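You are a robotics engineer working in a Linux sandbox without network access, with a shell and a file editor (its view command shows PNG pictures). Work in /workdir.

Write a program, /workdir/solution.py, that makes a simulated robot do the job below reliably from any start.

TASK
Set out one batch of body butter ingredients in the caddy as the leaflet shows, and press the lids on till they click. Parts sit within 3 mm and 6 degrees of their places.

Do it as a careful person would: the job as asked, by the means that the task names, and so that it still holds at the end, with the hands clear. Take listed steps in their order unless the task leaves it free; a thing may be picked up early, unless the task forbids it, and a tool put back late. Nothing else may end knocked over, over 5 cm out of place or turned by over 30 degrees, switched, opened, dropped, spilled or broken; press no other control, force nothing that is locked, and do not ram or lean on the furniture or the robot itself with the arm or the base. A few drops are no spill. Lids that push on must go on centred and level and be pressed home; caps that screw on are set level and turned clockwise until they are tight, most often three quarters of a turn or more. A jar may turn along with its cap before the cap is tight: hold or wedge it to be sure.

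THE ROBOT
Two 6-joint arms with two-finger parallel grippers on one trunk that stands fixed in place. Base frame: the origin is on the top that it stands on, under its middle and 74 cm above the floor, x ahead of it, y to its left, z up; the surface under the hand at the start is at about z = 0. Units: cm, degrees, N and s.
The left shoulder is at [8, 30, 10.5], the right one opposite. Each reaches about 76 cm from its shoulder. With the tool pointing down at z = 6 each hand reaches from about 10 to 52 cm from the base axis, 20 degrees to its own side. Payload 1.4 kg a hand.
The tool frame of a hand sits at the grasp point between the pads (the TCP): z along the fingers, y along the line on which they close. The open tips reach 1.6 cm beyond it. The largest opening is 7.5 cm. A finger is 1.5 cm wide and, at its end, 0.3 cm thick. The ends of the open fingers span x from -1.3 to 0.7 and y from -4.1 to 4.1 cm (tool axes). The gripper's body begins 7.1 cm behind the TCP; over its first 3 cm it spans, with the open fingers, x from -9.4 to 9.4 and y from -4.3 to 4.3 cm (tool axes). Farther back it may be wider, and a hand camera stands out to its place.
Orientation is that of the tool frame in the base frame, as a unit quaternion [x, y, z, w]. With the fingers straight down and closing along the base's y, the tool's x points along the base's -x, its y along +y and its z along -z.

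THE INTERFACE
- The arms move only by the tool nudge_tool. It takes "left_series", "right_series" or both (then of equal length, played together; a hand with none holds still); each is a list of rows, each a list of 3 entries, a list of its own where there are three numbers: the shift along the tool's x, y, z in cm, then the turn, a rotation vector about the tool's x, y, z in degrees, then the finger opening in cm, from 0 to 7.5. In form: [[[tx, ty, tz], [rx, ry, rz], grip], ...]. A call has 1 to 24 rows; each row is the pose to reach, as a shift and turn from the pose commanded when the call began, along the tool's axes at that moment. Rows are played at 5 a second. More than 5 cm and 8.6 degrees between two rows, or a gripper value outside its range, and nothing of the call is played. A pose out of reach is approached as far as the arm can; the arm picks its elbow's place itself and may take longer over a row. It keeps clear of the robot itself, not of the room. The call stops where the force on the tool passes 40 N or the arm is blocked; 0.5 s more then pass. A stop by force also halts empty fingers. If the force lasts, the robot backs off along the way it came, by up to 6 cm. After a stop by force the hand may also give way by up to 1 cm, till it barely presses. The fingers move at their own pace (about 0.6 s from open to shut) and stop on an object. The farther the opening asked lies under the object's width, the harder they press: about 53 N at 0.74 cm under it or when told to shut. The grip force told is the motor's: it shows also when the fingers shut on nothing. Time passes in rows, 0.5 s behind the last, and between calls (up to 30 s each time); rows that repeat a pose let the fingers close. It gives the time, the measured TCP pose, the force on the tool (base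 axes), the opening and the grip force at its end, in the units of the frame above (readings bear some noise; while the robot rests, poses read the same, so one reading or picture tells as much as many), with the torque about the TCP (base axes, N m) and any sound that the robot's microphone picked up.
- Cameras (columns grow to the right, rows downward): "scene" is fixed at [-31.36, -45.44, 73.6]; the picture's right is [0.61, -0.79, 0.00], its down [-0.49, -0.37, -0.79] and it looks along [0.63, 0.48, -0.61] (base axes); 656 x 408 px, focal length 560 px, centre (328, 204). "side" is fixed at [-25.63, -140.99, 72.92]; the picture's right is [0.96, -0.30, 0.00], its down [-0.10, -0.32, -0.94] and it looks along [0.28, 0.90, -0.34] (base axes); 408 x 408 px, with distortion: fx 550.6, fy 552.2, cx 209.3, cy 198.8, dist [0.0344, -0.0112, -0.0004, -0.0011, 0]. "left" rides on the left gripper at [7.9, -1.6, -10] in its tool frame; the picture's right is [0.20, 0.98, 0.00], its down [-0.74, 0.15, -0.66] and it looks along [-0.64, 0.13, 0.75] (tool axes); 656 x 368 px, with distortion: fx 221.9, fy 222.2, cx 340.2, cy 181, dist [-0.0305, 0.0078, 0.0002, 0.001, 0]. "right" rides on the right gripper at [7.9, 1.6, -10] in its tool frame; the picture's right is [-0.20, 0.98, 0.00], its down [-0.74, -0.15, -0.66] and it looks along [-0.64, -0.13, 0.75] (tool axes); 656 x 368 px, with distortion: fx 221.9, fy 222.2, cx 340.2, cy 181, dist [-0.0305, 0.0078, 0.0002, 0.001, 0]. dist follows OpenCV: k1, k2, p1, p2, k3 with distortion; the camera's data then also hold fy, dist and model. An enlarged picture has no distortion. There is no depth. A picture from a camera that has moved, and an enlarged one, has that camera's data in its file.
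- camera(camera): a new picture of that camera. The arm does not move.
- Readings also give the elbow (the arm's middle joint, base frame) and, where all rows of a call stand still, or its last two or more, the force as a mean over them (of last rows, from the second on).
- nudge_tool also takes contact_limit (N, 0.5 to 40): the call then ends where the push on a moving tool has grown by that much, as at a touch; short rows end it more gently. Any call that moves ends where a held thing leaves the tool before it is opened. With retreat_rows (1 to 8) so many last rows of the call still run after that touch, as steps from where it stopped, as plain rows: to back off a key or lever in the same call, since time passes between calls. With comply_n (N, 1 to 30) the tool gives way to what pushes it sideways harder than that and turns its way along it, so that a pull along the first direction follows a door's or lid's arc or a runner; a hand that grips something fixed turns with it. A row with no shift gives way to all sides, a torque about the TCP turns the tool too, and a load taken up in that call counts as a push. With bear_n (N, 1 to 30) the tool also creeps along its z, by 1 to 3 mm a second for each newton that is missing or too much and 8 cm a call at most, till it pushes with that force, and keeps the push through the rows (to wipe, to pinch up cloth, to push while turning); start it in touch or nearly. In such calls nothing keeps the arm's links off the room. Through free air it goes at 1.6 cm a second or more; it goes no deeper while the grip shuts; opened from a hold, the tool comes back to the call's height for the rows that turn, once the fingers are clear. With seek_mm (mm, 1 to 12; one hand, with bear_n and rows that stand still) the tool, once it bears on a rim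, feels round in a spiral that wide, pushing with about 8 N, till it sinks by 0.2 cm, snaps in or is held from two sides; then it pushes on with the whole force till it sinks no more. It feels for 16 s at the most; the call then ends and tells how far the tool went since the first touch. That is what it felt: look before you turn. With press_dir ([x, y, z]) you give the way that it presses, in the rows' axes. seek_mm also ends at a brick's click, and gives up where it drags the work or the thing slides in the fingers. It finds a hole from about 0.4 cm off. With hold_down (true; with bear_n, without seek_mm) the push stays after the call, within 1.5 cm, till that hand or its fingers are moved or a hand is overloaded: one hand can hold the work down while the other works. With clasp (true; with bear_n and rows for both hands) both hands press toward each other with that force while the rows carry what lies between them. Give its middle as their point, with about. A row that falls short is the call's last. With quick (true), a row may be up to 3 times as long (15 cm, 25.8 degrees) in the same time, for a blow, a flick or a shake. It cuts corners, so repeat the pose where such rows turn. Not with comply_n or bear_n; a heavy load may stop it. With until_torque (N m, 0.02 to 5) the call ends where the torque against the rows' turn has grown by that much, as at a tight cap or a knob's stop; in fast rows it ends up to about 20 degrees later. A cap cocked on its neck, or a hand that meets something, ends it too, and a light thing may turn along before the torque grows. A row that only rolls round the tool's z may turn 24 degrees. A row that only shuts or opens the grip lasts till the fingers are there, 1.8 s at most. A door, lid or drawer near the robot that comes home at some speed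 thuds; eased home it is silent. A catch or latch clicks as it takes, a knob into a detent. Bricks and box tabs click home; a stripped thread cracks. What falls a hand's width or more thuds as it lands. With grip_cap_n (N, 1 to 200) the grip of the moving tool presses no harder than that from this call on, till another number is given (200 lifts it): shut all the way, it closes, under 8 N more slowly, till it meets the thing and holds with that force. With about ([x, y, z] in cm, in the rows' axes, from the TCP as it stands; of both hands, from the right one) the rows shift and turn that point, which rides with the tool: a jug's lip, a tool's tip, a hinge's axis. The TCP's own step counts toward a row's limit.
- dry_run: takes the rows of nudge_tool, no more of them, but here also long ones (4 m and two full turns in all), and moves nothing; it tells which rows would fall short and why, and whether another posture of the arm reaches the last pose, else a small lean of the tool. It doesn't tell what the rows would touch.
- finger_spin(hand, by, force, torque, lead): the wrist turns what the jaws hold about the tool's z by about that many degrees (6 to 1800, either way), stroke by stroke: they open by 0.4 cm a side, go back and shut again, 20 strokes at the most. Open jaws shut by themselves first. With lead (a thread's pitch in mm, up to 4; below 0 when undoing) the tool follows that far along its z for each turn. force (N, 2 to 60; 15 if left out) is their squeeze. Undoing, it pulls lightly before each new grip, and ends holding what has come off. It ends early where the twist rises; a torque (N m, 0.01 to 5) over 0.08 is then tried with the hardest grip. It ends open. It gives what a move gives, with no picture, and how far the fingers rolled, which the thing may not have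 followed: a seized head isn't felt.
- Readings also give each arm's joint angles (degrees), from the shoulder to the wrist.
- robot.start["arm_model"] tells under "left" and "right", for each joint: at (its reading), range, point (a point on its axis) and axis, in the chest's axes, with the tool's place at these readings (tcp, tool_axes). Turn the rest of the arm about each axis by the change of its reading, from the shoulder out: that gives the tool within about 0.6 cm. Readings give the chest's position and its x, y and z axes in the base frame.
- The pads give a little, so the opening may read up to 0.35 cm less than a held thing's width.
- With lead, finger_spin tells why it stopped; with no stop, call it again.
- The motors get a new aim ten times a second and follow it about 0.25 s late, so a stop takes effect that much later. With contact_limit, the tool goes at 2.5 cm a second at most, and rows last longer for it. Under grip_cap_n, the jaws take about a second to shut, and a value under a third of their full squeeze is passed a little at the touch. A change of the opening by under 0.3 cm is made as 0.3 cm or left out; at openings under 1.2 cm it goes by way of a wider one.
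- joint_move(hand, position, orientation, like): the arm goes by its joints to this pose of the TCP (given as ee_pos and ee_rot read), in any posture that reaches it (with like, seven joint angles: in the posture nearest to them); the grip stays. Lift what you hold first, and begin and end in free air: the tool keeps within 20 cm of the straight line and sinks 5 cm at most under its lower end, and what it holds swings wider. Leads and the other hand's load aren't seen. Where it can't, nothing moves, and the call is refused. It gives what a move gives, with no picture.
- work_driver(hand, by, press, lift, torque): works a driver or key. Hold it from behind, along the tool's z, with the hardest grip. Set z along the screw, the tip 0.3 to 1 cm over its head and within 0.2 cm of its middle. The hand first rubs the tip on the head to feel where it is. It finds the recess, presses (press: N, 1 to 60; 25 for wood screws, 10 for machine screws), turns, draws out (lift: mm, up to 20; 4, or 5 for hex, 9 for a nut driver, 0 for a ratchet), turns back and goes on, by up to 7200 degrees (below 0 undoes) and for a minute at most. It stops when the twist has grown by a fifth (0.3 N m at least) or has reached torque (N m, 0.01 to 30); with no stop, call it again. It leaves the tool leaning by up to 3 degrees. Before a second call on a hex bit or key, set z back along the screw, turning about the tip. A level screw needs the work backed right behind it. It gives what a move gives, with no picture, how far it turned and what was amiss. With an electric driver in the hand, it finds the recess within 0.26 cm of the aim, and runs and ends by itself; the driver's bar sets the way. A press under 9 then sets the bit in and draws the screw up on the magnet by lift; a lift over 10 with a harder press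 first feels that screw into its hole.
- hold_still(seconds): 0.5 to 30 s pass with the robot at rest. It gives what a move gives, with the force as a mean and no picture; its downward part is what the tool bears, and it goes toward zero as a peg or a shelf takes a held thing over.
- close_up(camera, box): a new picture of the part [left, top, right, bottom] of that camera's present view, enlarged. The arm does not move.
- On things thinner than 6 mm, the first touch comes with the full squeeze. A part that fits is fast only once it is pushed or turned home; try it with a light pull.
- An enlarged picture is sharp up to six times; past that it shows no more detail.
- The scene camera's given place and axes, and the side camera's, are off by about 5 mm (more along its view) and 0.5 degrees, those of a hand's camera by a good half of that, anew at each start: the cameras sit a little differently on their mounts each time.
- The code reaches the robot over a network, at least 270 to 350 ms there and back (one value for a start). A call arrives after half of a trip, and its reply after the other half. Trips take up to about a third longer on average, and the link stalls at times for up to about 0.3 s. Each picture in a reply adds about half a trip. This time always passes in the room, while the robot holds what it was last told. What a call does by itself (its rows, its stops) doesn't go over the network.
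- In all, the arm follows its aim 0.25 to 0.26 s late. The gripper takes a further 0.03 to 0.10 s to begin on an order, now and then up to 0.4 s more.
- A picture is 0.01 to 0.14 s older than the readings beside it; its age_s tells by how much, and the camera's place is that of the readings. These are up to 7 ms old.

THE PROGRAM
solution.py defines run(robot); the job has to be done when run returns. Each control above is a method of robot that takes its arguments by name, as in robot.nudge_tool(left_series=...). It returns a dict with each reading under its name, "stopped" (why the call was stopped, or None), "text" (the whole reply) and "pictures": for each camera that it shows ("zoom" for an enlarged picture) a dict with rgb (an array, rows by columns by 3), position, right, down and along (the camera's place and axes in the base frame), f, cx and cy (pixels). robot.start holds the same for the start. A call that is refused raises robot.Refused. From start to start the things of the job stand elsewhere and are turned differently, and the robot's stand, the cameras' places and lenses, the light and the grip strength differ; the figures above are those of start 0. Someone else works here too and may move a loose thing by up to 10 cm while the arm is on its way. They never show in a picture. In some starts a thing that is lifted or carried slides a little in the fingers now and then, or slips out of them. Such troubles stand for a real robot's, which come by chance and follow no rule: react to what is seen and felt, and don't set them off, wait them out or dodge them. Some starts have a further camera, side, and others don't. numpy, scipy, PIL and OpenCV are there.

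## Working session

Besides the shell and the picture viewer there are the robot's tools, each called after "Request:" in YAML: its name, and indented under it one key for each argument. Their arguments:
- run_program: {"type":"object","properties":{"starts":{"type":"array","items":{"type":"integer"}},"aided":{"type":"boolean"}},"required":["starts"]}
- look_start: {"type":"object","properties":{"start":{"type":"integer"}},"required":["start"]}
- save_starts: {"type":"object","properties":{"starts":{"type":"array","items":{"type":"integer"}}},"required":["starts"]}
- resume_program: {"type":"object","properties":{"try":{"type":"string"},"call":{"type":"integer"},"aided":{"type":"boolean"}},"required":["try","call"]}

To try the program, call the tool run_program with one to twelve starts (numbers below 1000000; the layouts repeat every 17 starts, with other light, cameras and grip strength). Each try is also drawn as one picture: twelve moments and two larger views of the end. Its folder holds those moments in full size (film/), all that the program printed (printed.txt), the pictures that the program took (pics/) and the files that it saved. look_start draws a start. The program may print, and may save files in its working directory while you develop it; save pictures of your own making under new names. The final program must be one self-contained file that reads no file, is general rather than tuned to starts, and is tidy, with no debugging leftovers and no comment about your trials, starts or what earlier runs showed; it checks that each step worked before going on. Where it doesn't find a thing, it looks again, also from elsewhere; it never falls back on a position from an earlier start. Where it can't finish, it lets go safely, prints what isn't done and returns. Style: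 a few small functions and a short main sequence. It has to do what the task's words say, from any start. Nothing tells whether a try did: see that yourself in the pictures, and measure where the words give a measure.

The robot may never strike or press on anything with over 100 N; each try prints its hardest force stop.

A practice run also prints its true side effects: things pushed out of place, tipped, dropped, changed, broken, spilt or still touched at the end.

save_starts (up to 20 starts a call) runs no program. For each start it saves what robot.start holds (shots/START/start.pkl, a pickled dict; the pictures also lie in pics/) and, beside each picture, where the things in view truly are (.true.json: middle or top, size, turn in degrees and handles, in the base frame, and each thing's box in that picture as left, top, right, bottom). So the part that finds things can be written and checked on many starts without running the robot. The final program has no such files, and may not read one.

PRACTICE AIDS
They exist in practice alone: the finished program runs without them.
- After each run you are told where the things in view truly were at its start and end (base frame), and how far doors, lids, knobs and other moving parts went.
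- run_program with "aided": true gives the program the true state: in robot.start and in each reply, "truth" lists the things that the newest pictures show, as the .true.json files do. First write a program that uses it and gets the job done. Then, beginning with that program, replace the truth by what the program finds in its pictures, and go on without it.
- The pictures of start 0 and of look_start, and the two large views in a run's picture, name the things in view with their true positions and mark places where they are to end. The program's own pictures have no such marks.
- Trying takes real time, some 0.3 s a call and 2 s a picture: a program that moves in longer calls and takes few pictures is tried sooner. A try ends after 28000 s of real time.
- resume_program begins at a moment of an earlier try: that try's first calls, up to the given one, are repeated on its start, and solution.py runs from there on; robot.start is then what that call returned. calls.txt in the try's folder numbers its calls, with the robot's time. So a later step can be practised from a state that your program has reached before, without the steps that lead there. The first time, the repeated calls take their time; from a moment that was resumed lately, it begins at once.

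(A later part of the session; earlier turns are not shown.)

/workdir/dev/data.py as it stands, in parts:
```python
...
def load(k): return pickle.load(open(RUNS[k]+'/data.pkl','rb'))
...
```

View /workdir/v/c322.png

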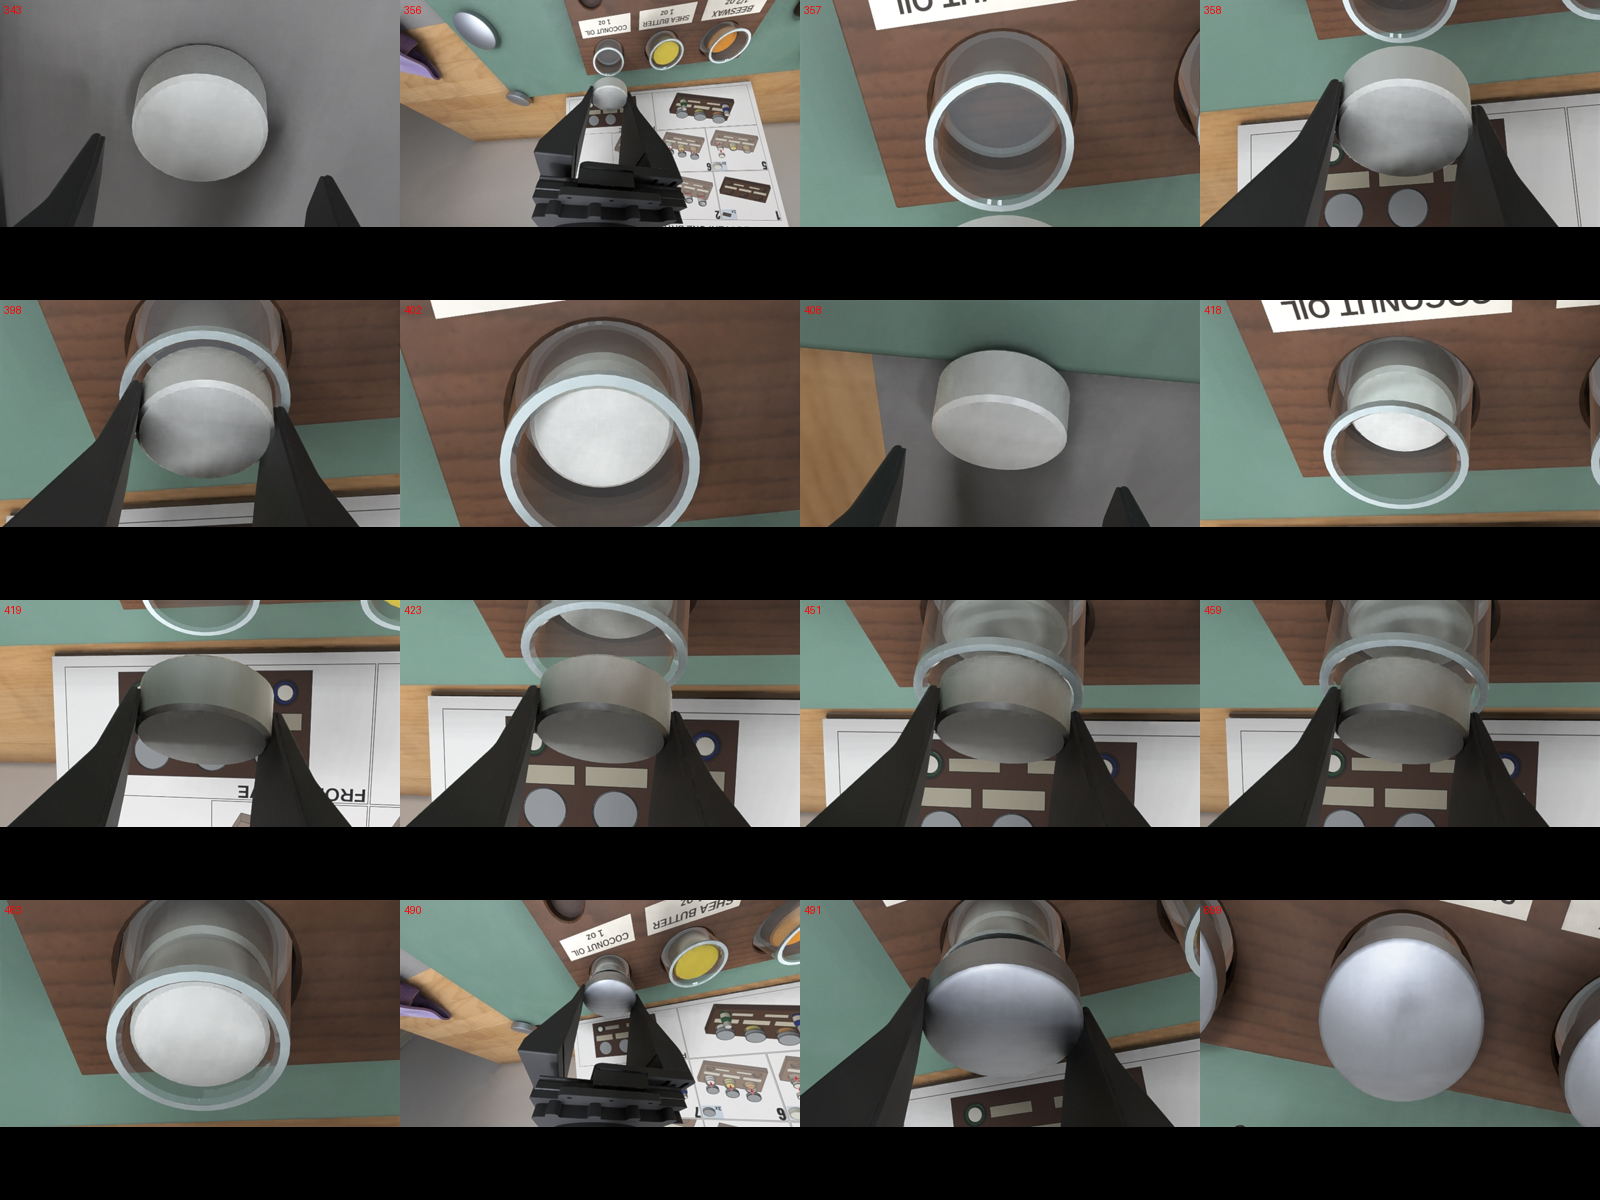

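```bash
cd /workdir; cat > dev/t35.py <<'E'
import numpy as np
D={
312:((35.6,-1,-90),"39.3 7.1,39.2 -.9,39.2 -9.1,39.4 7,39.1 -.9,39.3 -.8,39.2 -9.1,39.2 -9.1,31.3 8.5,31.5 -10.5,39.3 7.1,39.2 -.9,39.2 -9.1"),
313:((35.6,9,-90),"39.2 9,39.2 17.1,39.3 .7,39.2 17.2,39.1 9,39.2 9,39.3 .8,39.3 .8,31.4 18.5,31.3 -.5,39.2 9,39.3 .7,39.2 17.1"),
314:((35.6,-1,-90),"39.3 -9.2,39.3 7.2,39.3 -1.1,39.2 7.3,39.2 -1.1,39.3 -1,39.2 -9.3,39.3 -9,31.3 8.4,31.3 -10.6,39.3 7.2,39.3 -1.1,39.3 -9.2"),
315:((35.6,-1,-90),"39.3 -9.2,39.4 -1,39.3 7.2,39.4 7.3,39.2 -.9,39.3 -1,39.3 -9.2,39.3 -9,31.4 8.4,31.3 -10.5,39.3 7.2,39.4 -1,39.3 -9.2"),
316:((35.6,4,-90),"39.3 3.9,39.3 12.1,39.2 -4.1,39.3 12,39.2 3.9,39.3 3.9,39.2 -4,39.3 -4,31.3 13.5,31.4 -5.4,39.3 12.1,39.3 3.9,39.2 -4.1"),
317:((35.6,-1,-90),"39.3 -.9,39.3 7.2,39.2 -9.1,39.3 7.1,39.2 -.8,39.3 -.9,39.1 -9,39.1 -8.9,31.4 8.6,31.5 -10.6,39.3 7.2,39.3 -.9,39.2 -9.1"),
318:((33.5,7.4,92),"29.8 7.3,30.2 -.8,29.6 15.4,30.2 -.8,29.9 7.4,29.8 7.3,29.6 15.4,29.6 15.5,38 -2,37.4 17,29.6 15.4,30.2 -.8,29.8 7.3"),
319:((33.3,1.4,-89),"36.9 1.4,36.8 9.5,37.1 -6.7,36.8 9.4,36.8 1.4,37 1.4,37 -6.7,37.1 -6.6,29 10.9,29.2 -8.3,36.8 9.5,37 1.4,37.1 -6.7"),
320:((35.6,9,-90),"39.3 .9,39.2 17.1,39.3 9,39.1 17,39.2 9,39.4 8.9,39.4 1,39.2 .9,31.4 18.5,31.3 -.5,39.3 .9,39.3 9,39.2 17.1"),
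321:((35.6,9,-90),"39.3 .7,39.2 9,39.2 17.2,39.2 17.1,39.3 8.9,39.1 8.9,39.3 .8,39.2 .8,31.3 18.5,31.3 -.6,39.2 9,39.3 .7,39.2 17.2"),
322:((35.6,29,-90),"39.2 20.7,39.2 37.3,39.3 29,39.1 37.4,39.3 29.2,39.2 29.1,39.1 20.7,nan nan,31.4 38.4,31.5 19.6,39.3 29,39.2 20.7,39.2 37.3"),
323:((35.6,19,-90),"39.3 10.8,39.2 19.1,39.3 27.3,39.2 27.3,39.2 19.1,39.3 19.1,39.2 10.8,39.3 10.7,31.4 28.5,31.3 9.5,39.3 10.8,39.2 19.1,39.3 27.3"),
}
K="pot pot pot bees shea shea coco coco lav tea lid lid lid".split()
W=dict(bees=[(-8.2,3.6)],shea=[(0,3.6)],coco=[(8.2,3.6)],lav=[(-9.5,-4.2)],tea=[(9.5,-4.2)]);W['pot']=W['lid']=W['bees']+W['shea']+W['coco']
A=[]
for s,((x,y,a),t) in D.items():
    P=np.array([p.split() for p in t.split(',')],float)-[x,y];a=np.radians(a);P=P@np.array([[np.cos(a),-np.sin(a)],[np.sin(a),np.cos(a)]])
    E=np.array([min((p-w for w in np.array(W[k])),key=np.linalg.norm) for k,p in zip(K,P)]);A.append(E)
    print(s,' '.join(f"{k}:{np.linalg.norm(e):.2f}" for k,e in zip(K,E)))
A=np.array(A);print(np.nanmean(A,0).round(2).T);print(np.nanstd(A,0).round(2).T)
E
python dev/t35.py
for s in 317 319 318; do echo == $s; python - <<E
import json,glob
import numpy as np
prev=None;out=[]
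for f in sorted(glob.glob('/workdir/runs/025_start$s/pics/*_zoom.json')):
    j=json.load(open(f)); out.append(f"{f.split('/')[-1][:3]}:{'W' if j['f']<230 else 'z'}{j['position'][2]:.0f}")
print(' '.join(out))
E
done
```

```text
312 pot:0.14 pot:0.10 pot:0.10 bees:0.28 shea:0.14 shea:0.22 coco:0.10 coco:0.10 lav:0.10 tea:0.10 lid:0.14 lid:0.10 lid:0.10
313 pot:0.00 pot:0.10 pot:0.14 bees:0.00 shea:0.10 shea:0.00 coco:0.10 coco:0.10 lav:0.00 tea:0.10 lid:0.00 lid:0.14 lid:0.10
314 pot:0.10 pot:0.10 pot:0.14 bees:0.10 shea:0.10 shea:0.10 coco:0.10 coco:0.22 lav:0.14 tea:0.14 lid:0.10 lid:0.14 lid:0.10
315 pot:0.10 pot:0.20 pot:0.10 bees:0.22 shea:0.10 shea:0.10 coco:0.10 coco:0.22 lav:0.10 tea:0.10 lid:0.10 lid:0.20 lid:0.10
316 pot:0.14 pot:0.14 pot:0.10 bees:0.22 shea:0.10 shea:0.14 coco:0.20 coco:0.22 lav:0.10 tea:0.10 lid:0.14 lid:0.14 lid:0.10
317 pot:0.14 pot:0.10 pot:0.10 bees:0.14 shea:0.20 shea:0.14 coco:0.22 coco:0.32 lav:0.10 tea:0.14 lid:0.10 lid:0.14 lid:0.10
318 pot:0.11 pot:0.12 pot:0.07 bees:0.12 shea:0.13 shea:0.11 coco:0.07 coco:0.03 lav:0.06 tea:0.05 lid:0.07 lid:0.12 lid:0.11
319 pot:0.06 pot:0.17 pot:0.07 bees:0.27 shea:0.12 shea:0.12 coco:0.06 coco:0.15 lav:0.10 tea:0.14 lid:0.17 lid:0.12 lid:0.07
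320 pot:0.14 pot:0.10 pot:0.10 bees:0.22 shea:0.00 shea:0.22 coco:0.28 coco:0.10 lav:0.00 tea:0.10 lid:0.14 lid:0.10 lid:0.10
321 pot:0.14 pot:0.00 pot:0.00 bees:0.10 shea:0.14 shea:0.14 coco:0.10 coco:0.00 lav:0.10 tea:0.14 lid:0.00 lid:0.14 lid:0.00
322 pot:0.10 pot:0.10 pot:0.10 bees:0.22 shea:0.22 shea:0.10 coco:0.14 coco:nan lav:0.10 tea:0.14 lid:0.10 lid:0.10 lid:0.10
323 pot:0.10 pot:0.10 pot:0.14 bees:0.10 shea:0.10 shea:0.14 coco:0.00 coco:0.14 lav:0.00 tea:0.10 lid:0.10 lid:0.10 lid:0.14
[[ 0.02  0.02 -0.03  0.06 -0.02 -0.01 -0.05 -0.1   0.01  0.02  0.02  0.03
  -0.03]
 [ 0.08  0.04  0.06  0.04 -0.01  0.08  0.02  0.04 -0.03 -0.03  0.07  0.07
   0.04]]
[[0.07 0.09 0.07 0.15 0.11 0.09 0.1  0.12 0.06 0.07 0.07 0.08 0.07]
 [0.04 0.06 0.05 0.09 0.06 0.07 0.08 0.06 0.06 0.08 0.04 0.06 0.05]]
== 317
002:W26 004:W24 007:W24 009:W26 012:W24 014:W25 018:W25 021:W26 025:W26 027:W24 030:W24 032:W26 035:W24 037:W26 041:W25 044:W26 049:z22 052:z16 060:z17 062:W24 063:z24 067:W16 068:z16 078:W18 079:z18 082:z17 085:z12 092:z13 095:W20 096:z20 099:W12 100:z12 111:W15 112:z15 114:z18 118:z14 126:z15 128:W22 129:z22 133:W15 134:z15 144:W16 145:z16 149:z18 152:z13 159:z14 161:W22 162:z22 163:z22 166:W16 167:z16 174:W15 175:z15 180:W15 181:z15 185:W19 186:z19 188:z18 191:z13 199:z14 201:W23 202:z23 203:z23 207:W16 208:z16 214:W15 215:z15 222:W15 223:z15 230:W15 231:z15 234:W19 235:z19 237:z18 240:z13 247:z14 249:W23 250:z23 251:z23 254:W16 255:z16 262:W15 263:z15 269:W15 270:z15 273:W19 274:z19 279:z19 282:z12 289:z14 291:W22 292:z22 293:z22 296:W16 297:z16 303:W15 304:z15 311:W15 312:z15 315:W19 316:z19 319:z21 323:z14 331:z15 334:W20 335:z20 336:z20 341:W14 342:z14 348:W14 349:z14 352:W18 353:z18 357:z19 360:z12 368:z14 375:W26 377:W24 379:W24 381:W26 383:W24 385:W25 388:W25 391:W25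 394:W26 396:W24 398:W25 400:W26 402:W24 404:W26 408:W24 410:W25 413:z20 416:z14 423:z15 425:W24 426:z24 427:z24 430:W17 431:z17 437:W17 438:z17 445:W17 446:z17 455:W19 456:z19 459:W20 473:W19 474:z19 476:z18 479:z12 485:z14 487:W21 488:z21 489:z21 492:W16 493:z16 503:W18 504:z18 507:W18 519:W18 520:z18 523:z20 526:z14 535:z15 537:W19 538:z19 539:z19 542:W13 543:z13 552:W16 553:z16 557:W20 569:W18 570:z18 574:z22 577:z19 584:z18 586:W24 587:z24 590:W18 591:z18 599:W19 600:z19 605:z19 608:z17 615:z16 617:W22 618:z22 621:W16 622:z16 630:W18 631:z18 633:W28 634:z28 638:W28 639:z28 642:W25 643:z25 646:W24 647:z24 649:W25 650:z25
== 319
002:W26 004:W24 007:W24 009:W26 012:W24 014:W26 018:W25 021:W26 025:W25 027:W24 030:W24 032:W26 035:W24 037:W26 041:W25 044:W26 049:z19 053:z14 060:z16 068:W26 070:W24 073:W25 075:W25 077:W24 080:W25 084:W24 086:W26 090:W26 092:W24 095:W24 097:W26 099:W24 102:W26 106:W25 108:W26 113:z16 116:z12 125:z14 128:W20 129:z20 132:W12 133:z12 143:W15 144:z15 147:z19 150:z14 160:z15 162:W23 163:z23 167:W15 168:z15 178:W17 179:z17 181:z21 184:z16 192:z17 194:W24 195:z24 198:W17 199:z17 206:W16 207:z16 217:W18 218:z18 221:z24 225:z17 232:z18 235:W23 237:z23 238:z23 241:W17 242:z17 248:W16 249:z16 256:W16 257:z16 263:W16 264:z16 271:W15 272:z15 275:W20 276:z20 278:z18 281:z13 289:z14 291:W22 292:z22 293:z22 296:W16 297:z16 303:W15 304:z15 311:W15 312:z15 315:W18 316:z18 318:z18 321:z12 330:z13 332:W23 333:z23 334:z23 337:W16 338:z16 344:W15 345:z15 349:W19 350:z19 354:z18 357:z12 365:z13 367:W22 368:z22 369:z22 372:W16 373:z16 379:W15 380:z15 383:W19 384:z19 388:z21 391:z15 398:z16 401:W20 402:z20 403:z20 407:W15 408:z15 414:W14 415:z14 421:W14 422:z14 425:W17 426:z17 429:z19 433:z12 441:z14 443:W21 444:z21 445:z21 448:W15 449:z15 459:W18 460:z18 464:W19 477:W20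 478:z20 481:z17 484:z10 491:z11 493:W19 494:z19 495:z19 498:W13 500:z13 509:W16 510:z16 514:W20 527:W20 528:z20 531:z24 534:z16 540:z18 542:W27 543:z27 544:z27 548:W22 549:z22 558:W27 559:z27 560:z27 563:W22 564:z22 567:W21 568:z21 577:W24 578:z24 582:W20 595:W19 596:z19 598:z22 601:z19 611:z18 617:W26 619:W24 621:W24 623:W26 625:W24 627:W25 630:W25 632:W26 635:W26 638:W24 640:W24 642:W25 644:W24 646:W25 649:W24 651:W26 655:z19 659:z16 668:z16 670:W23 671:z23 674:W16 675:z16 679:W15 680:z15 689:W17 690:z18 695:z22 698:z15 704:z17 712:z25 715:z19 724:z20 732:z20 735:z17 741:z16 743:W22 744:z22 747:W16 748:z16 755:W15 756:z15 765:W17 766:z17 768:W28 769:z28 772:W28 773:z28 776:W25 777:z25 780:W25 781:z25 783:W24 784:z24
== 318
002:W26 004:W24 007:W24 009:W26 012:W24 014:W25 018:W25 021:W26 025:W26 027:W24 030:W24 032:W26 035:W24 037:W26 041:W25 044:W26 049:z21 052:z16 064:z17 067:W24 068:z24 072:W16 073:z16 084:W18 085:z18 090:z19 094:z14 112:W26 114:W24 116:W24 118:W25 121:W24 123:W25 127:W25 129:W26 133:W26 135:W24 137:W25 139:W25 142:W24 144:W25 148:W25 150:W26 154:z19 157:z14 165:z15 167:W22 168:z22 171:W14 172:z14 181:W16 182:z16 187:z17 190:z12 198:z14 200:W20 201:z20 204:W12 205:z12 212:W14 213:z14 215:z20 218:z14 225:z16 227:W25 228:z25 229:z25 232:W18 233:z18 240:W17 241:z17 247:W16 248:z16 251:W21 252:z21 254:z20 258:z14 266:z16 268:W24 269:z24 270:z24 274:W18 275:z18 281:W17 282:z17 285:W17 286:z17 289:W21 290:z21 292:z20 296:z14 304:z15 306:W24 307:z24 308:z24 311:W18 312:z18 318:W17 319:z17 325:W17 326:z17 329:W21 330:z21 332:z20 336:z14 342:z16 344:W24 345:z24 346:z24 349:W18 350:z18 353:W17 354:z17 357:W21 358:z21 361:z20 364:z14 371:z16 373:W24 374:z24 375:z24 378:W17 379:z17 386:W16 387:z16 393:W17 394:z17 400:W16 401:z16 408:W17 409:z17 414:W17 415:z17 418:W21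 419:z21 422:z20 425:z14 433:z16 435:W23 436:z23 437:z23 440:W17 441:z17 450:W19 451:z19 455:W20 466:W19 467:z19 469:z19 472:z12 480:z14 482:W21 483:z21 484:z21 487:W15 488:z15 495:W21 496:z21 497:z21 500:W15 501:z15 511:W21 512:z21 513:z21 516:W15 517:z15 523:W15 524:z15 533:W21 534:z21 535:z21 539:W14 540:z14 549:W16 550:z16 554:W21 565:W21 566:z21 569:z16 572:z10 581:z11 583:W19 584:z19 585:z19 588:W13 589:z13 599:W19 600:z19 601:z19 604:W13 605:z13 614:W18 615:z18 616:z18 619:W12 620:z12 627:W12 628:z12 637:W14 638:z14 643:W21 652:W19 653:z19 656:z20 659:z17 665:z16 667:W22 668:z22 671:W15 672:z15 676:W15 677:z15 686:W17 687:z17 692:z19 695:z16 703:z15 705:W22 706:z22 709:W15 710:z15 719:W17 720:z17 722:W26 723:z26 727:W28 728:z28 730:W26 731:z26 733:W25 734:z25 737:W25 738:z25
```

```bash
cd /workdir/dev; cat src/c_view.py; sed -n 1,60p src/e_room.py; cat runlib.py; cat t33.py
```

```text
def hand_pieces(opening):
    """The corners of the fingers and of the gripper's body at their two ends, in the tool's axes."""
    def end(corners, ys):
        return [(x, y, z) for x, z in corners for y in ys]

    h = opening / 2
    fingers = [[end([(-0.6, 1.6), (0.7, 1.6)], (s * h, s * (h + 0.3))), end([(-9.4, -5.5), (0.7, -6)], (s * h, s * (h + 2.5)))]
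               for s in (-1, 1)]
    return np.array(fingers + [[end([(-9.4, z), (0.7, z)], (-4.6, 4.6)) for z in (-6, -9)]])


class View:
    """A picture and the pose of its camera. What the hand hides reads as NaN."""

    def __init__(self, picture, T, gain=1.0):
        self.rgb, self.T = (picture["rgb"] * gain).astype(np.float32), T
        self.f, self.centre = picture["f"], np.array([picture["cx"], picture["cy"]])

    def hide(self, points):
        mask = np.zeros(self.rgb.shape[:2], np.uint8)
        hull = cv2.convexHull(np.clip(self.project(points.reshape(-1, 3)), -2e4, 2e4).astype(np.int32))
        cv2.fillConvexPoly(mask, hull, 1)
        cv2.polylines(mask, [hull], True, 1, int(0.024 * self.f))
        self.rgb[mask > 0] = np.nan

    @cached_property
    def edges(self):
        """For each pixel the distance to the nearest edge, and that edge's doubled direction times its clearness."""
        smooth = cv2.GaussianBlur(np.sqrt(self.rgb) * 16, (5, 5), 0.8)
        dx, dy = (np.nan_to_num(cv2.Sobel(smooth, -1, *order)) for order in ((1, 0), (0, 1)))
        lines = cv2.Canny(dx.astype(np.int16), dy.astype(np.int16), 12, 20, L2gradient=True)
        distance, nearest = distance_transform_edt(lines == 0, return_indices=True)
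        doubled = (((dy - 1j * dx) ** 2).sum(2) / ((dx ** 2 + dy ** 2).sum(2) + 900))[tuple(nearest)]
        return np.dstack([distance + 0 * smooth[..., 0], doubled.real, doubled.imag]).astype(np.float32)

    def project(self, points):
        local = (np.asarray(points, float) - self.T[:3, 3]) @ self.T[:3, :3]
        return local[..., :2] / np.maximum(local[..., 2:], 0.01) * self.f + self.centre

    def ray(self, uv):
        return np.r_[(uv - self.centre) / self.f, 1] @ self.T[:3, :3].T

    def scale(self, point):
        """Pixels to the centimetre at that point."""
        return self.f / np.maximum(1.0, (point - self.T[:3, 3]) @ self.T[:3, 2])

    def worth(self, points):
        """How well the points show, from 0 to 1."""
        return np.isfinite(self.colours(points)[:, 0]) * np.clip(2.5 - np.linalg.norm(points - self.T[:3, 3], axis=1) / 22, 0, 1)

    def colours(self, points):
        return sample(self.rgb, self.project(points))

    def across(self, points, tangents):
        """Where points of an outline show, and the direction across the outline there."""
        uv = self.project(points)
        along = unit(self.project(points + 0.01 * tangents) - uv)
        return uv, along[..., ::-1] * [-1, 1]


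def sample(image, uv):
    grid = np.resize(np.clip(uv, -9, 9999).astype(np.float32), (uv.size // 256 + 1, 128, 2))
    values = cv2.remap(image, grid, None, cv2.INTER_LINEAR, borderValue=(np.nan,) * 4)
    return values.reshape(-1, 3)[:uv.size // 2].reshape(*uv.shape[:-1], 3)


LABELS = [(u - 3.53, u + 3.53, -1.63, 0.63) for u in (-8.2, 0, 8.2)] + [(u - 2.92, u + 2.92, -4.975, -3.435) for u in (-4.4, 4.4)]
CADDY, CADDY_TOP = (-12.8, 12.8, -7.0, 7.0), 3.5
BOARD, BOARD_TOP = (-16.0, 16.0, -33.0, 33.0), 1.0
STEP = 0.4  # of the maps in which flat things are sought
GRID = np.stack(np.meshgrid(np.arange(-10, 75, STEP), np.arange(-75, 95, STEP), indexing="ij"), -1)


@lru_cache
def label_outlines():
    """Points along the edges of the caddy's white labels, and the edges' directions there."""
    points, tangents = [], []
    for u0, u1, v0, v1 in LABELS:
        corners = np.array([(u0, v0, 0), (u1, v0, 0), (u1, v1, 0), (u0, v1, 0)])
        for a, b in zip(corners, np.roll(corners, -1, 0)):
            row = np.linspace(a, b, int(2 * np.linalg.norm(b - a)) + 3)[1:-1]
            points.extend(row)
            tangents.extend([unit(b - a)] * len(row))
    return np.array(points), np.array(tangents)


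def nearest_edges(view, uv, normals, reach):
    """Offsets in pixels to the best edge from light to dark across each outline point, and the edges' strengths."""
    blur = max(0.7, reach / 5)
    steps, gap = np.linspace(-reach - 3 * blur, reach + 3 * blur, 49, retstep=True)
    profiles = sample(view.rgb, uv[:, None] + normals[:, None] * steps[:, None]).mean(2)
    strength = -gaussian_filter1d(profiles, 0.5 * blur / gap, axis=1, order=1, truncate=3) * blur / gap
    seen = np.isfinite(strength[:, np.abs(steps) <= reach / 2]).all(1)
    strength = np.nan_to_num(strength)
    peaks = (strength >= np.roll(strength, 1, 1)) & (strength >= np.roll(strength, -1, 1)) & (np.abs(steps) <= reach)
    best = np.clip((np.sqrt(np.maximum(strength, 0)) * peaks * np.exp(-0.7 * (steps / reach) ** 2)).argmax(1), 1, 47)
    a, b, c = (strength[np.arange(len(uv)), best + k] for k in (-1, 0, 1))
    offsets = steps[best] + gap * np.clip((a - c) / np.minimum(2 * (a - 2 * b + c), -1e-6), -1, 1)
    return offsets, np.where(seen, b * (best > 1), np.nan)


def fit_caddy(view, T, spread, reaches):
    """Refines the caddy's pose T till the outlines of its labels lie on the picture's edges.

    spread: how far T may be off (cm and radians); reaches: how far edges are sought, round by round (cm).
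    Gives the pose, the share of the visible outline that fits, and the share that is visible.
    """
    x, prior, (points, tangents) = np.zeros(6), np.diag(np.repeat(spread, 3) ** -2.0), label_outlines()
    for reach in reaches:
        now = nudged(T, x)
        uv, normals = view.across(carry(now, points), tangents @ now[:3, :3].T)
        reach = max(1.5, reach * view.scale(now[:3, 3]))
        offsets, strength = nearest_edges(view, uv, normals, reach)
        clear = np.nan_to_num(strength) ** 2 / (np.nan_to_num(strength) ** 2 + 9)
        slopes = np.array([((view.project(carry(nudged(T, x + d), points)) - uv) * normals).sum(1) for d in 1e-4 * np.eye(6)]).T / 1e-4
        step, noise = np.zeros(6), max(0.4, reach / 6)
        for width in noise * np.array([6, 4, 2, 1.5, 1, 1]):
            weights = clear / (1 + ((offsets - slopes @ step) / width) ** 2) ** 2 / (2 * noise) ** 2
            step = np.linalg.solve((slopes.T * weights) @ slopes + prior, slopes.T @ (weights * offsets) - prior @ x)
        x = x + step
    seen = np.isfinite(strength)
    fits = clear * (np.abs(offsets - slopes @ step) < 2 * noise)
    return nudged(T, x), fits.sum() / max(1, seen.sum()), seen.mean()


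def inside(boxes, xy, T=pose(), margin=0.0):
    """Whether the places lie in any of the boxes, which are given in the axes of the level pose T."""
    u, v = np.moveaxis((xy - T[:2, 3]) @ T[:2, :2], -1, 0)
    return np.any([(u > a - margin) & (u < b + margin) & (v > c - margin) & (v < d + margin) for a, b, c, d in boxes], 0)


def ground(view, height):
    """The view's colours on the map's grid at that height, as far as it sees well."""
    points = np.dstack([GRID, np.full(GRID.shape[:2], height)])
    near = np.linalg.norm(points - view.T[:3, 3], axis=2, keepdims=True) < 70
    return np.where(near, view.colours(points), np.nan)


def match(values, height, pattern, radius, yaws):
    """The best score and pose of a flat pattern in a map, at one of the turns given in degrees."""
    values = np.nan_to_num(values).astype(np.float32)
    span = np.arange(-int(radius / STEP), int(radius / STEP) + 1) * STEP
    around, best = np.stack(np.meshgrid(span, span, indexing="ij"), -1), (-np.inf, None)
    for yaw in np.radians(yaws):
        kernel = pattern(around @ turn(yaw * UP)[:2, :2]).astype(np.float32)
        scores = cv2.filter2D(values, -1, kernel / np.abs(kernel).sum(), borderType=cv2.BORDER_CONSTANT)
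        at = np.unravel_index(scores.argmax(), scores.shape)
        if scores[at] > best[0]:
            best = scores[at], pose([*GRID[at], height], turn(yaw * UP))
    return best


def greenness(rgb):
    return np.clip((rgb[..., 1] / (rgb[..., 0] + 1) - 1.12) * 12, -1, 1)


def label_or_wood(rgb):
    wood = np.clip((rgb[..., 0] / (rgb[..., 1] + 5) - 1.1) * 8, 0, 1)
    return np.clip((rgb.min(-1) - 140) / 50, 0, 1) - wood


def levelled(caddy):
    return pose([*caddy[:2, 3], CADDY_TOP], turn(yaw_of(caddy) * UP))


def find_caddy(view, like=None):
    """The caddy's pose, or None; like is a pose with about the right turn. The camera may be tipped."""
    def pattern(uv):
        return 3.0 * inside(LABELS, uv) - inside([CADDY], uv)

    yaws = np.arange(0, 360, 5) if like is None else np.degrees(yaw_of(like)) + np.arange(-10, 11, 5)
    T, found = view.T, []
    for pitch in np.radians([-6, -3, 0, 3, 6]):
        view.T = nudged(T, np.r_[0, 0, 0, pitch * unit(np.cross(T[:3, 2], UP))])
        score, caddy = match(label_or_wood(ground(view, CADDY_TOP)), CADDY_TOP, pattern, 15, yaws)
        found.append((score, T @ np.linalg.inv(view.T) @ caddy))
    view.T = T
    caddy, share, seen = fit_caddy(view, max(found, key=lambda f: f[0])[1], (3, 0.1), (1, 0.7, 0.5, 0.3, 0.15, 0.1))
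    return caddy if share > 0.88 and seen > 0.65 else None


def find_board_and_leaflet(views):
    """The poses of the green board and of the leaflet's foot, from the middle colours of all views."""
    maps = np.sort([ground(view, 0.7) for view in views], 0)
    middle = np.take_along_axis(maps, np.isfinite(maps).sum(0, keepdims=True) // 2 % len(views), 0)[0]
    board = match(greenness(middle), 0, lambda uv: 2.0 * inside([BOARD], uv) - inside([BOARD], uv, margin=3), 41, range(-90, 90, 2))[1]
    white = np.clip(middle.min(2) - 150, -30, 30)
    white[inside([BOARD], GRID, board)] = -30
    foot, around = [(0, 2.5, -21, 21), (0, 6, -21, -18), (0, 6, 18, 21)], [(-2.5, 0, -21, 21), (0, 6, -24, -21), (0, 6, 21, 24)]
    return board, match(white, 0, lambda uv: 1.0 * inside(foot, uv) - inside(around, uv), 25, range(-40, 41, 2))[1]
def solid(T, height, radius=0.0, half=(0, 0), margin=0.0):
    """An upright cylinder or box on the pose T, grown all round by the margin."""
    return np.r_[np.linalg.inv(T)[:3].ravel(), height, radius, half, margin]


def clearance(solids, balls):
    """The least gap between any of the solids and any of the balls (x, y, z, radius)."""
    frames, sizes = solids[:, :12].reshape(-1, 3, 4), solids[:, 12:, None]
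    local = frames[:, :, :3] @ balls[:, :3].T + frames[:, :, 3:]
    side = np.linalg.norm(np.maximum(np.abs(local[:, :2]) - sizes[:, 2:4], 0), axis=1) - sizes[:, 1]
    up = np.maximum(-local[:, 2], local[:, 2] - sizes[:, 0])
    return (np.hypot(np.maximum(side, 0), np.maximum(up, 0)) - sizes[:, 4] - balls[:, 3]).min()


def carry_balls(T, balls):
    return np.c_[carry(T, balls[:, :3]), balls[:, 3]]


def hand_balls(arm, opening):
    """Balls that cover the hand with a margin, in the tool's axes."""
    balls = [(*(a + share * (b - a)), 0.2 + 0.3 * share) for finger in hand_pieces(opening)[:2] for a, b in zip(*finger)
             for share in (0, 0.1, 0.2, 0.35, 0.5, 0.75, 1)]
    balls += [(x, y, -7.4, 1.9) for x in (-8, -4.4, -0.8) for y in (-3.2, 0, 3.2)]
    balls += [(-4.4, 0, z, 3.8) for z in (-11, -14, -17)]
    lens = arm.camera[:3, 3]
    return np.array(balls + [(2, lens[1] / 3, -10.5, 1.7), (5, lens[1] * 2 / 3, -11, 1.7), (*(lens + [0.3, 0, -0.8]), 2.3)])


def guard_balls(arm, opening):
    """The hand as coarsely as the robot takes it when it keeps clear of itself."""
    h, y = opening / 2, arm.camera[1, 3]
    half = np.array([(0.1, h + 1.3, 1.1, 1), (0.3, h + 1.4, -2.6, 1.2), (-3.9, h + 2.2, -1.9, 0.7),
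                     (-0.5, 5, -6, 2.3), (-7.2, 4.2, -7, 3.2)])
    return np.vstack([half, half * [1, -1, 1, 1], (8.8, 1.25 * y, -11.2, 1.9), (5.3, y / 2, -11.6, 1.6), (-6.4, 0, -13, 3.9)])


def wrist_balls(arm, q, tool):
    """Balls that cover the wrist's motors."""
    wrist = pose(carry(tool, arm.chain.cross), turn(q[0] * UP) @ turn([0, q[1:4].sum() - np.pi, 0]))
    return carry_balls(wrist, np.array([(6.5, 0, 0.3, 4.5), (5, 0, 5, 4.0), (0, 0, 7.4, 5.0)]))


def shoulder_pose(arm, q):
    return pose(arm.chain.base, turn(q[0] * UP)) @ pose([arm.chain.links[0], 0, 0], turn([0, q[1], 0]))


def arm_solids(arm, q):
    """An arm's foot, shoulder and upper arm, with the margin that the robot keeps."""
    shoulder = shoulder_pose(arm, q)
    return [solid(pose([*arm.chain.base[:2], 4.4]), 0, 0, (1.3, 8), 2.6), solid(shoulder @ pose([-0.6, 0, 0.6]), 0, margin=5.15),
            solid(shoulder @ pose([0.6, 0, 2]), 24, 0, (0.65, 1.4), 2.1)]


TRUNK = [solid(pose(), 3.2, margin=4.7), solid(pose(), 8.4, margin=3), solid(pose([0, 0, 8], turn([0, -0.33, 0])), 60, margin=2)]

# Heights count from a part's middle. hold: where the pads take it. Its edges show as rings (radius, height,
# and the way that the hiding end face looks: 1 up, -1 down, 0 for glass) and as walls (radius, from, to).
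Shape = namedtuple("Shape", "radius height hold squeeze lean rings walls")
POT = Shape(2.3, 3.8, 1.0, 20, 60, ((2.3, 1.9, 0), (2.06, 1.9, 0), (2.3, -1.53, 0), (2.3, -1.78, -1)), ((2.3, -1.8, 1.9),))
DISC = Shape(1.8, 1.5, 0.75, 5, 30, ((1.79, 0.65, 1), (1.79, -0.65, -1)), ((1.79, -0.65, 0.65),))
from core import *
GAINS=pickle.load(open('/workdir/dev/gains.pkl','rb'))
def recs(run): 
    d=glob.glob(f'/workdir/runs/{run}*')[0];R=pickle.load(open(d+'/rec.pkl','rb'))
    for r in R:
        r['dir']=d
        for v in r.get('views',[])+([r['view']] if 'view' in r else []):v['dir']=d;v['gain']=GAINS.get((d.split('/')[-1],v['side']),v['gain'])
    return R
@lru_cache
def picfiles(d): return dict(zip([int(l.split()[0]) for l in open(d+'/calls.txt') if 'close_up' in l],sorted(glob.glob(d+'/pics/*zoom.png'),key=lambda f:int(f.split('/')[-1].split('_')[0]))))
def pic(v): return dict(rgb=cv2.imread(picfiles(v['dir'])[v['n']])[:,:,::-1].copy(),f=v['f'],cx=v['cx'],cy=v['cy'])
def view_of(v):
    V=View(pic(v),v['T'],v['gain'])
    for piece in hand_pieces(v['opening']):V.hide(carry(v['tool'],piece))
    return V
from runlib import *
NAMES={'beeswax disc':'beeswax','shea butter disc':'shea butter','coconut oil disc':'coconut oil'}
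A=[];N=[]
for d in sorted(sum((glob.glob('/workdir/runs/'+a+'*') for a in sys.argv[1].split(',')),[])):
    P=[r for r in recs(d.split('/')[-1]) if r['what']=='probe'];aims=[]
    for r in P:
        c=[t for t in r['truth'] if t['name']=='ingredient caddy']
        if c: C=pose(c[0]['centre'],turn(np.radians(c[0]['yaw'])*UP))
        nom=np.array([8.2*round(r['goal'][0]/8.2),3.6])
        T=[np.array(t['centre']) for t in r['truth'] if NAMES.get(t['name'])==r['kind']];t=min(T,key=lambda t:np.linalg.norm(t-r['p']),default=np.full(3,np.nan))
        if np.linalg.norm(t-r['p'])>1.2: t=t*np.nan
        F=np.array([unit(r['tool'][:2,0]),unit(r['tool'][:2,1])])@C[:2,:2]
        v=np.array([F@(v[:2]-nom) for v in (r['goal'],r['seen'],carry(np.linalg.inv(C),t))])
        if r['tag']=='aim': aims.append((v,r['tips'],t[2]))
        elif aims:
            A.append([aims[-1][0],v]);N.append(len(aims));a=A[-1]
            if len(sys.argv)>2: print(d[-3:],r['kind'][:4],r['side'][0],f"{r['goal'][2]:4.1f}",np.array([np.linalg.norm(x[0][1]-x[0][0]) for x in aims]),f"tips {aims[-1][1]:.2f} z {aims[-1][2]}",'true',a[0][2],'fin',a[1][2]);
            aims=[]
A=np.array(A);print(len(A),'aims',np.bincount(N))
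for n,v in (('goal',A[:,0,0]),('held true',A[:,0,2]),('held true-seen',A[:,0,2]-A[:,0,1]),('fin-held',A[:,1,2]-A[:,0,2]),('fin true',A[:,1,2])): print(n,np.nanmean(v,0),np.nanstd(v,0),np.sort(np.nan_to_num(np.linalg.norm(v,axis=1)))[-4:])
```

```bash
cd /workdir/runs; python - <<'E'
from PIL import Image, ImageDraw
L=[(317,n) for n in (357,360,368,375)]+[(319,n) for n in (49,53,60,68)]+[(319,n) for n in (598,601,611,617)]+[(318,n) for n in (90,94,112,154)]
W=Image.new('RGB',(1600,920))
for i,(s,n) in enumerate(L):
    im=Image.open(f'025_start{s}/pics/{n:03d}_zoom.png').convert('RGB'); im.thumbnail((400,230)); W.paste(im,(i%4*400,i//4*230)); ImageDraw.Draw(W).text((i%4*400+4,i//4*230+4),f'{s}:{n}',fill=(255,0,0))
W.save('/workdir/v/stops.png')
E
```

```text
(no output)
```

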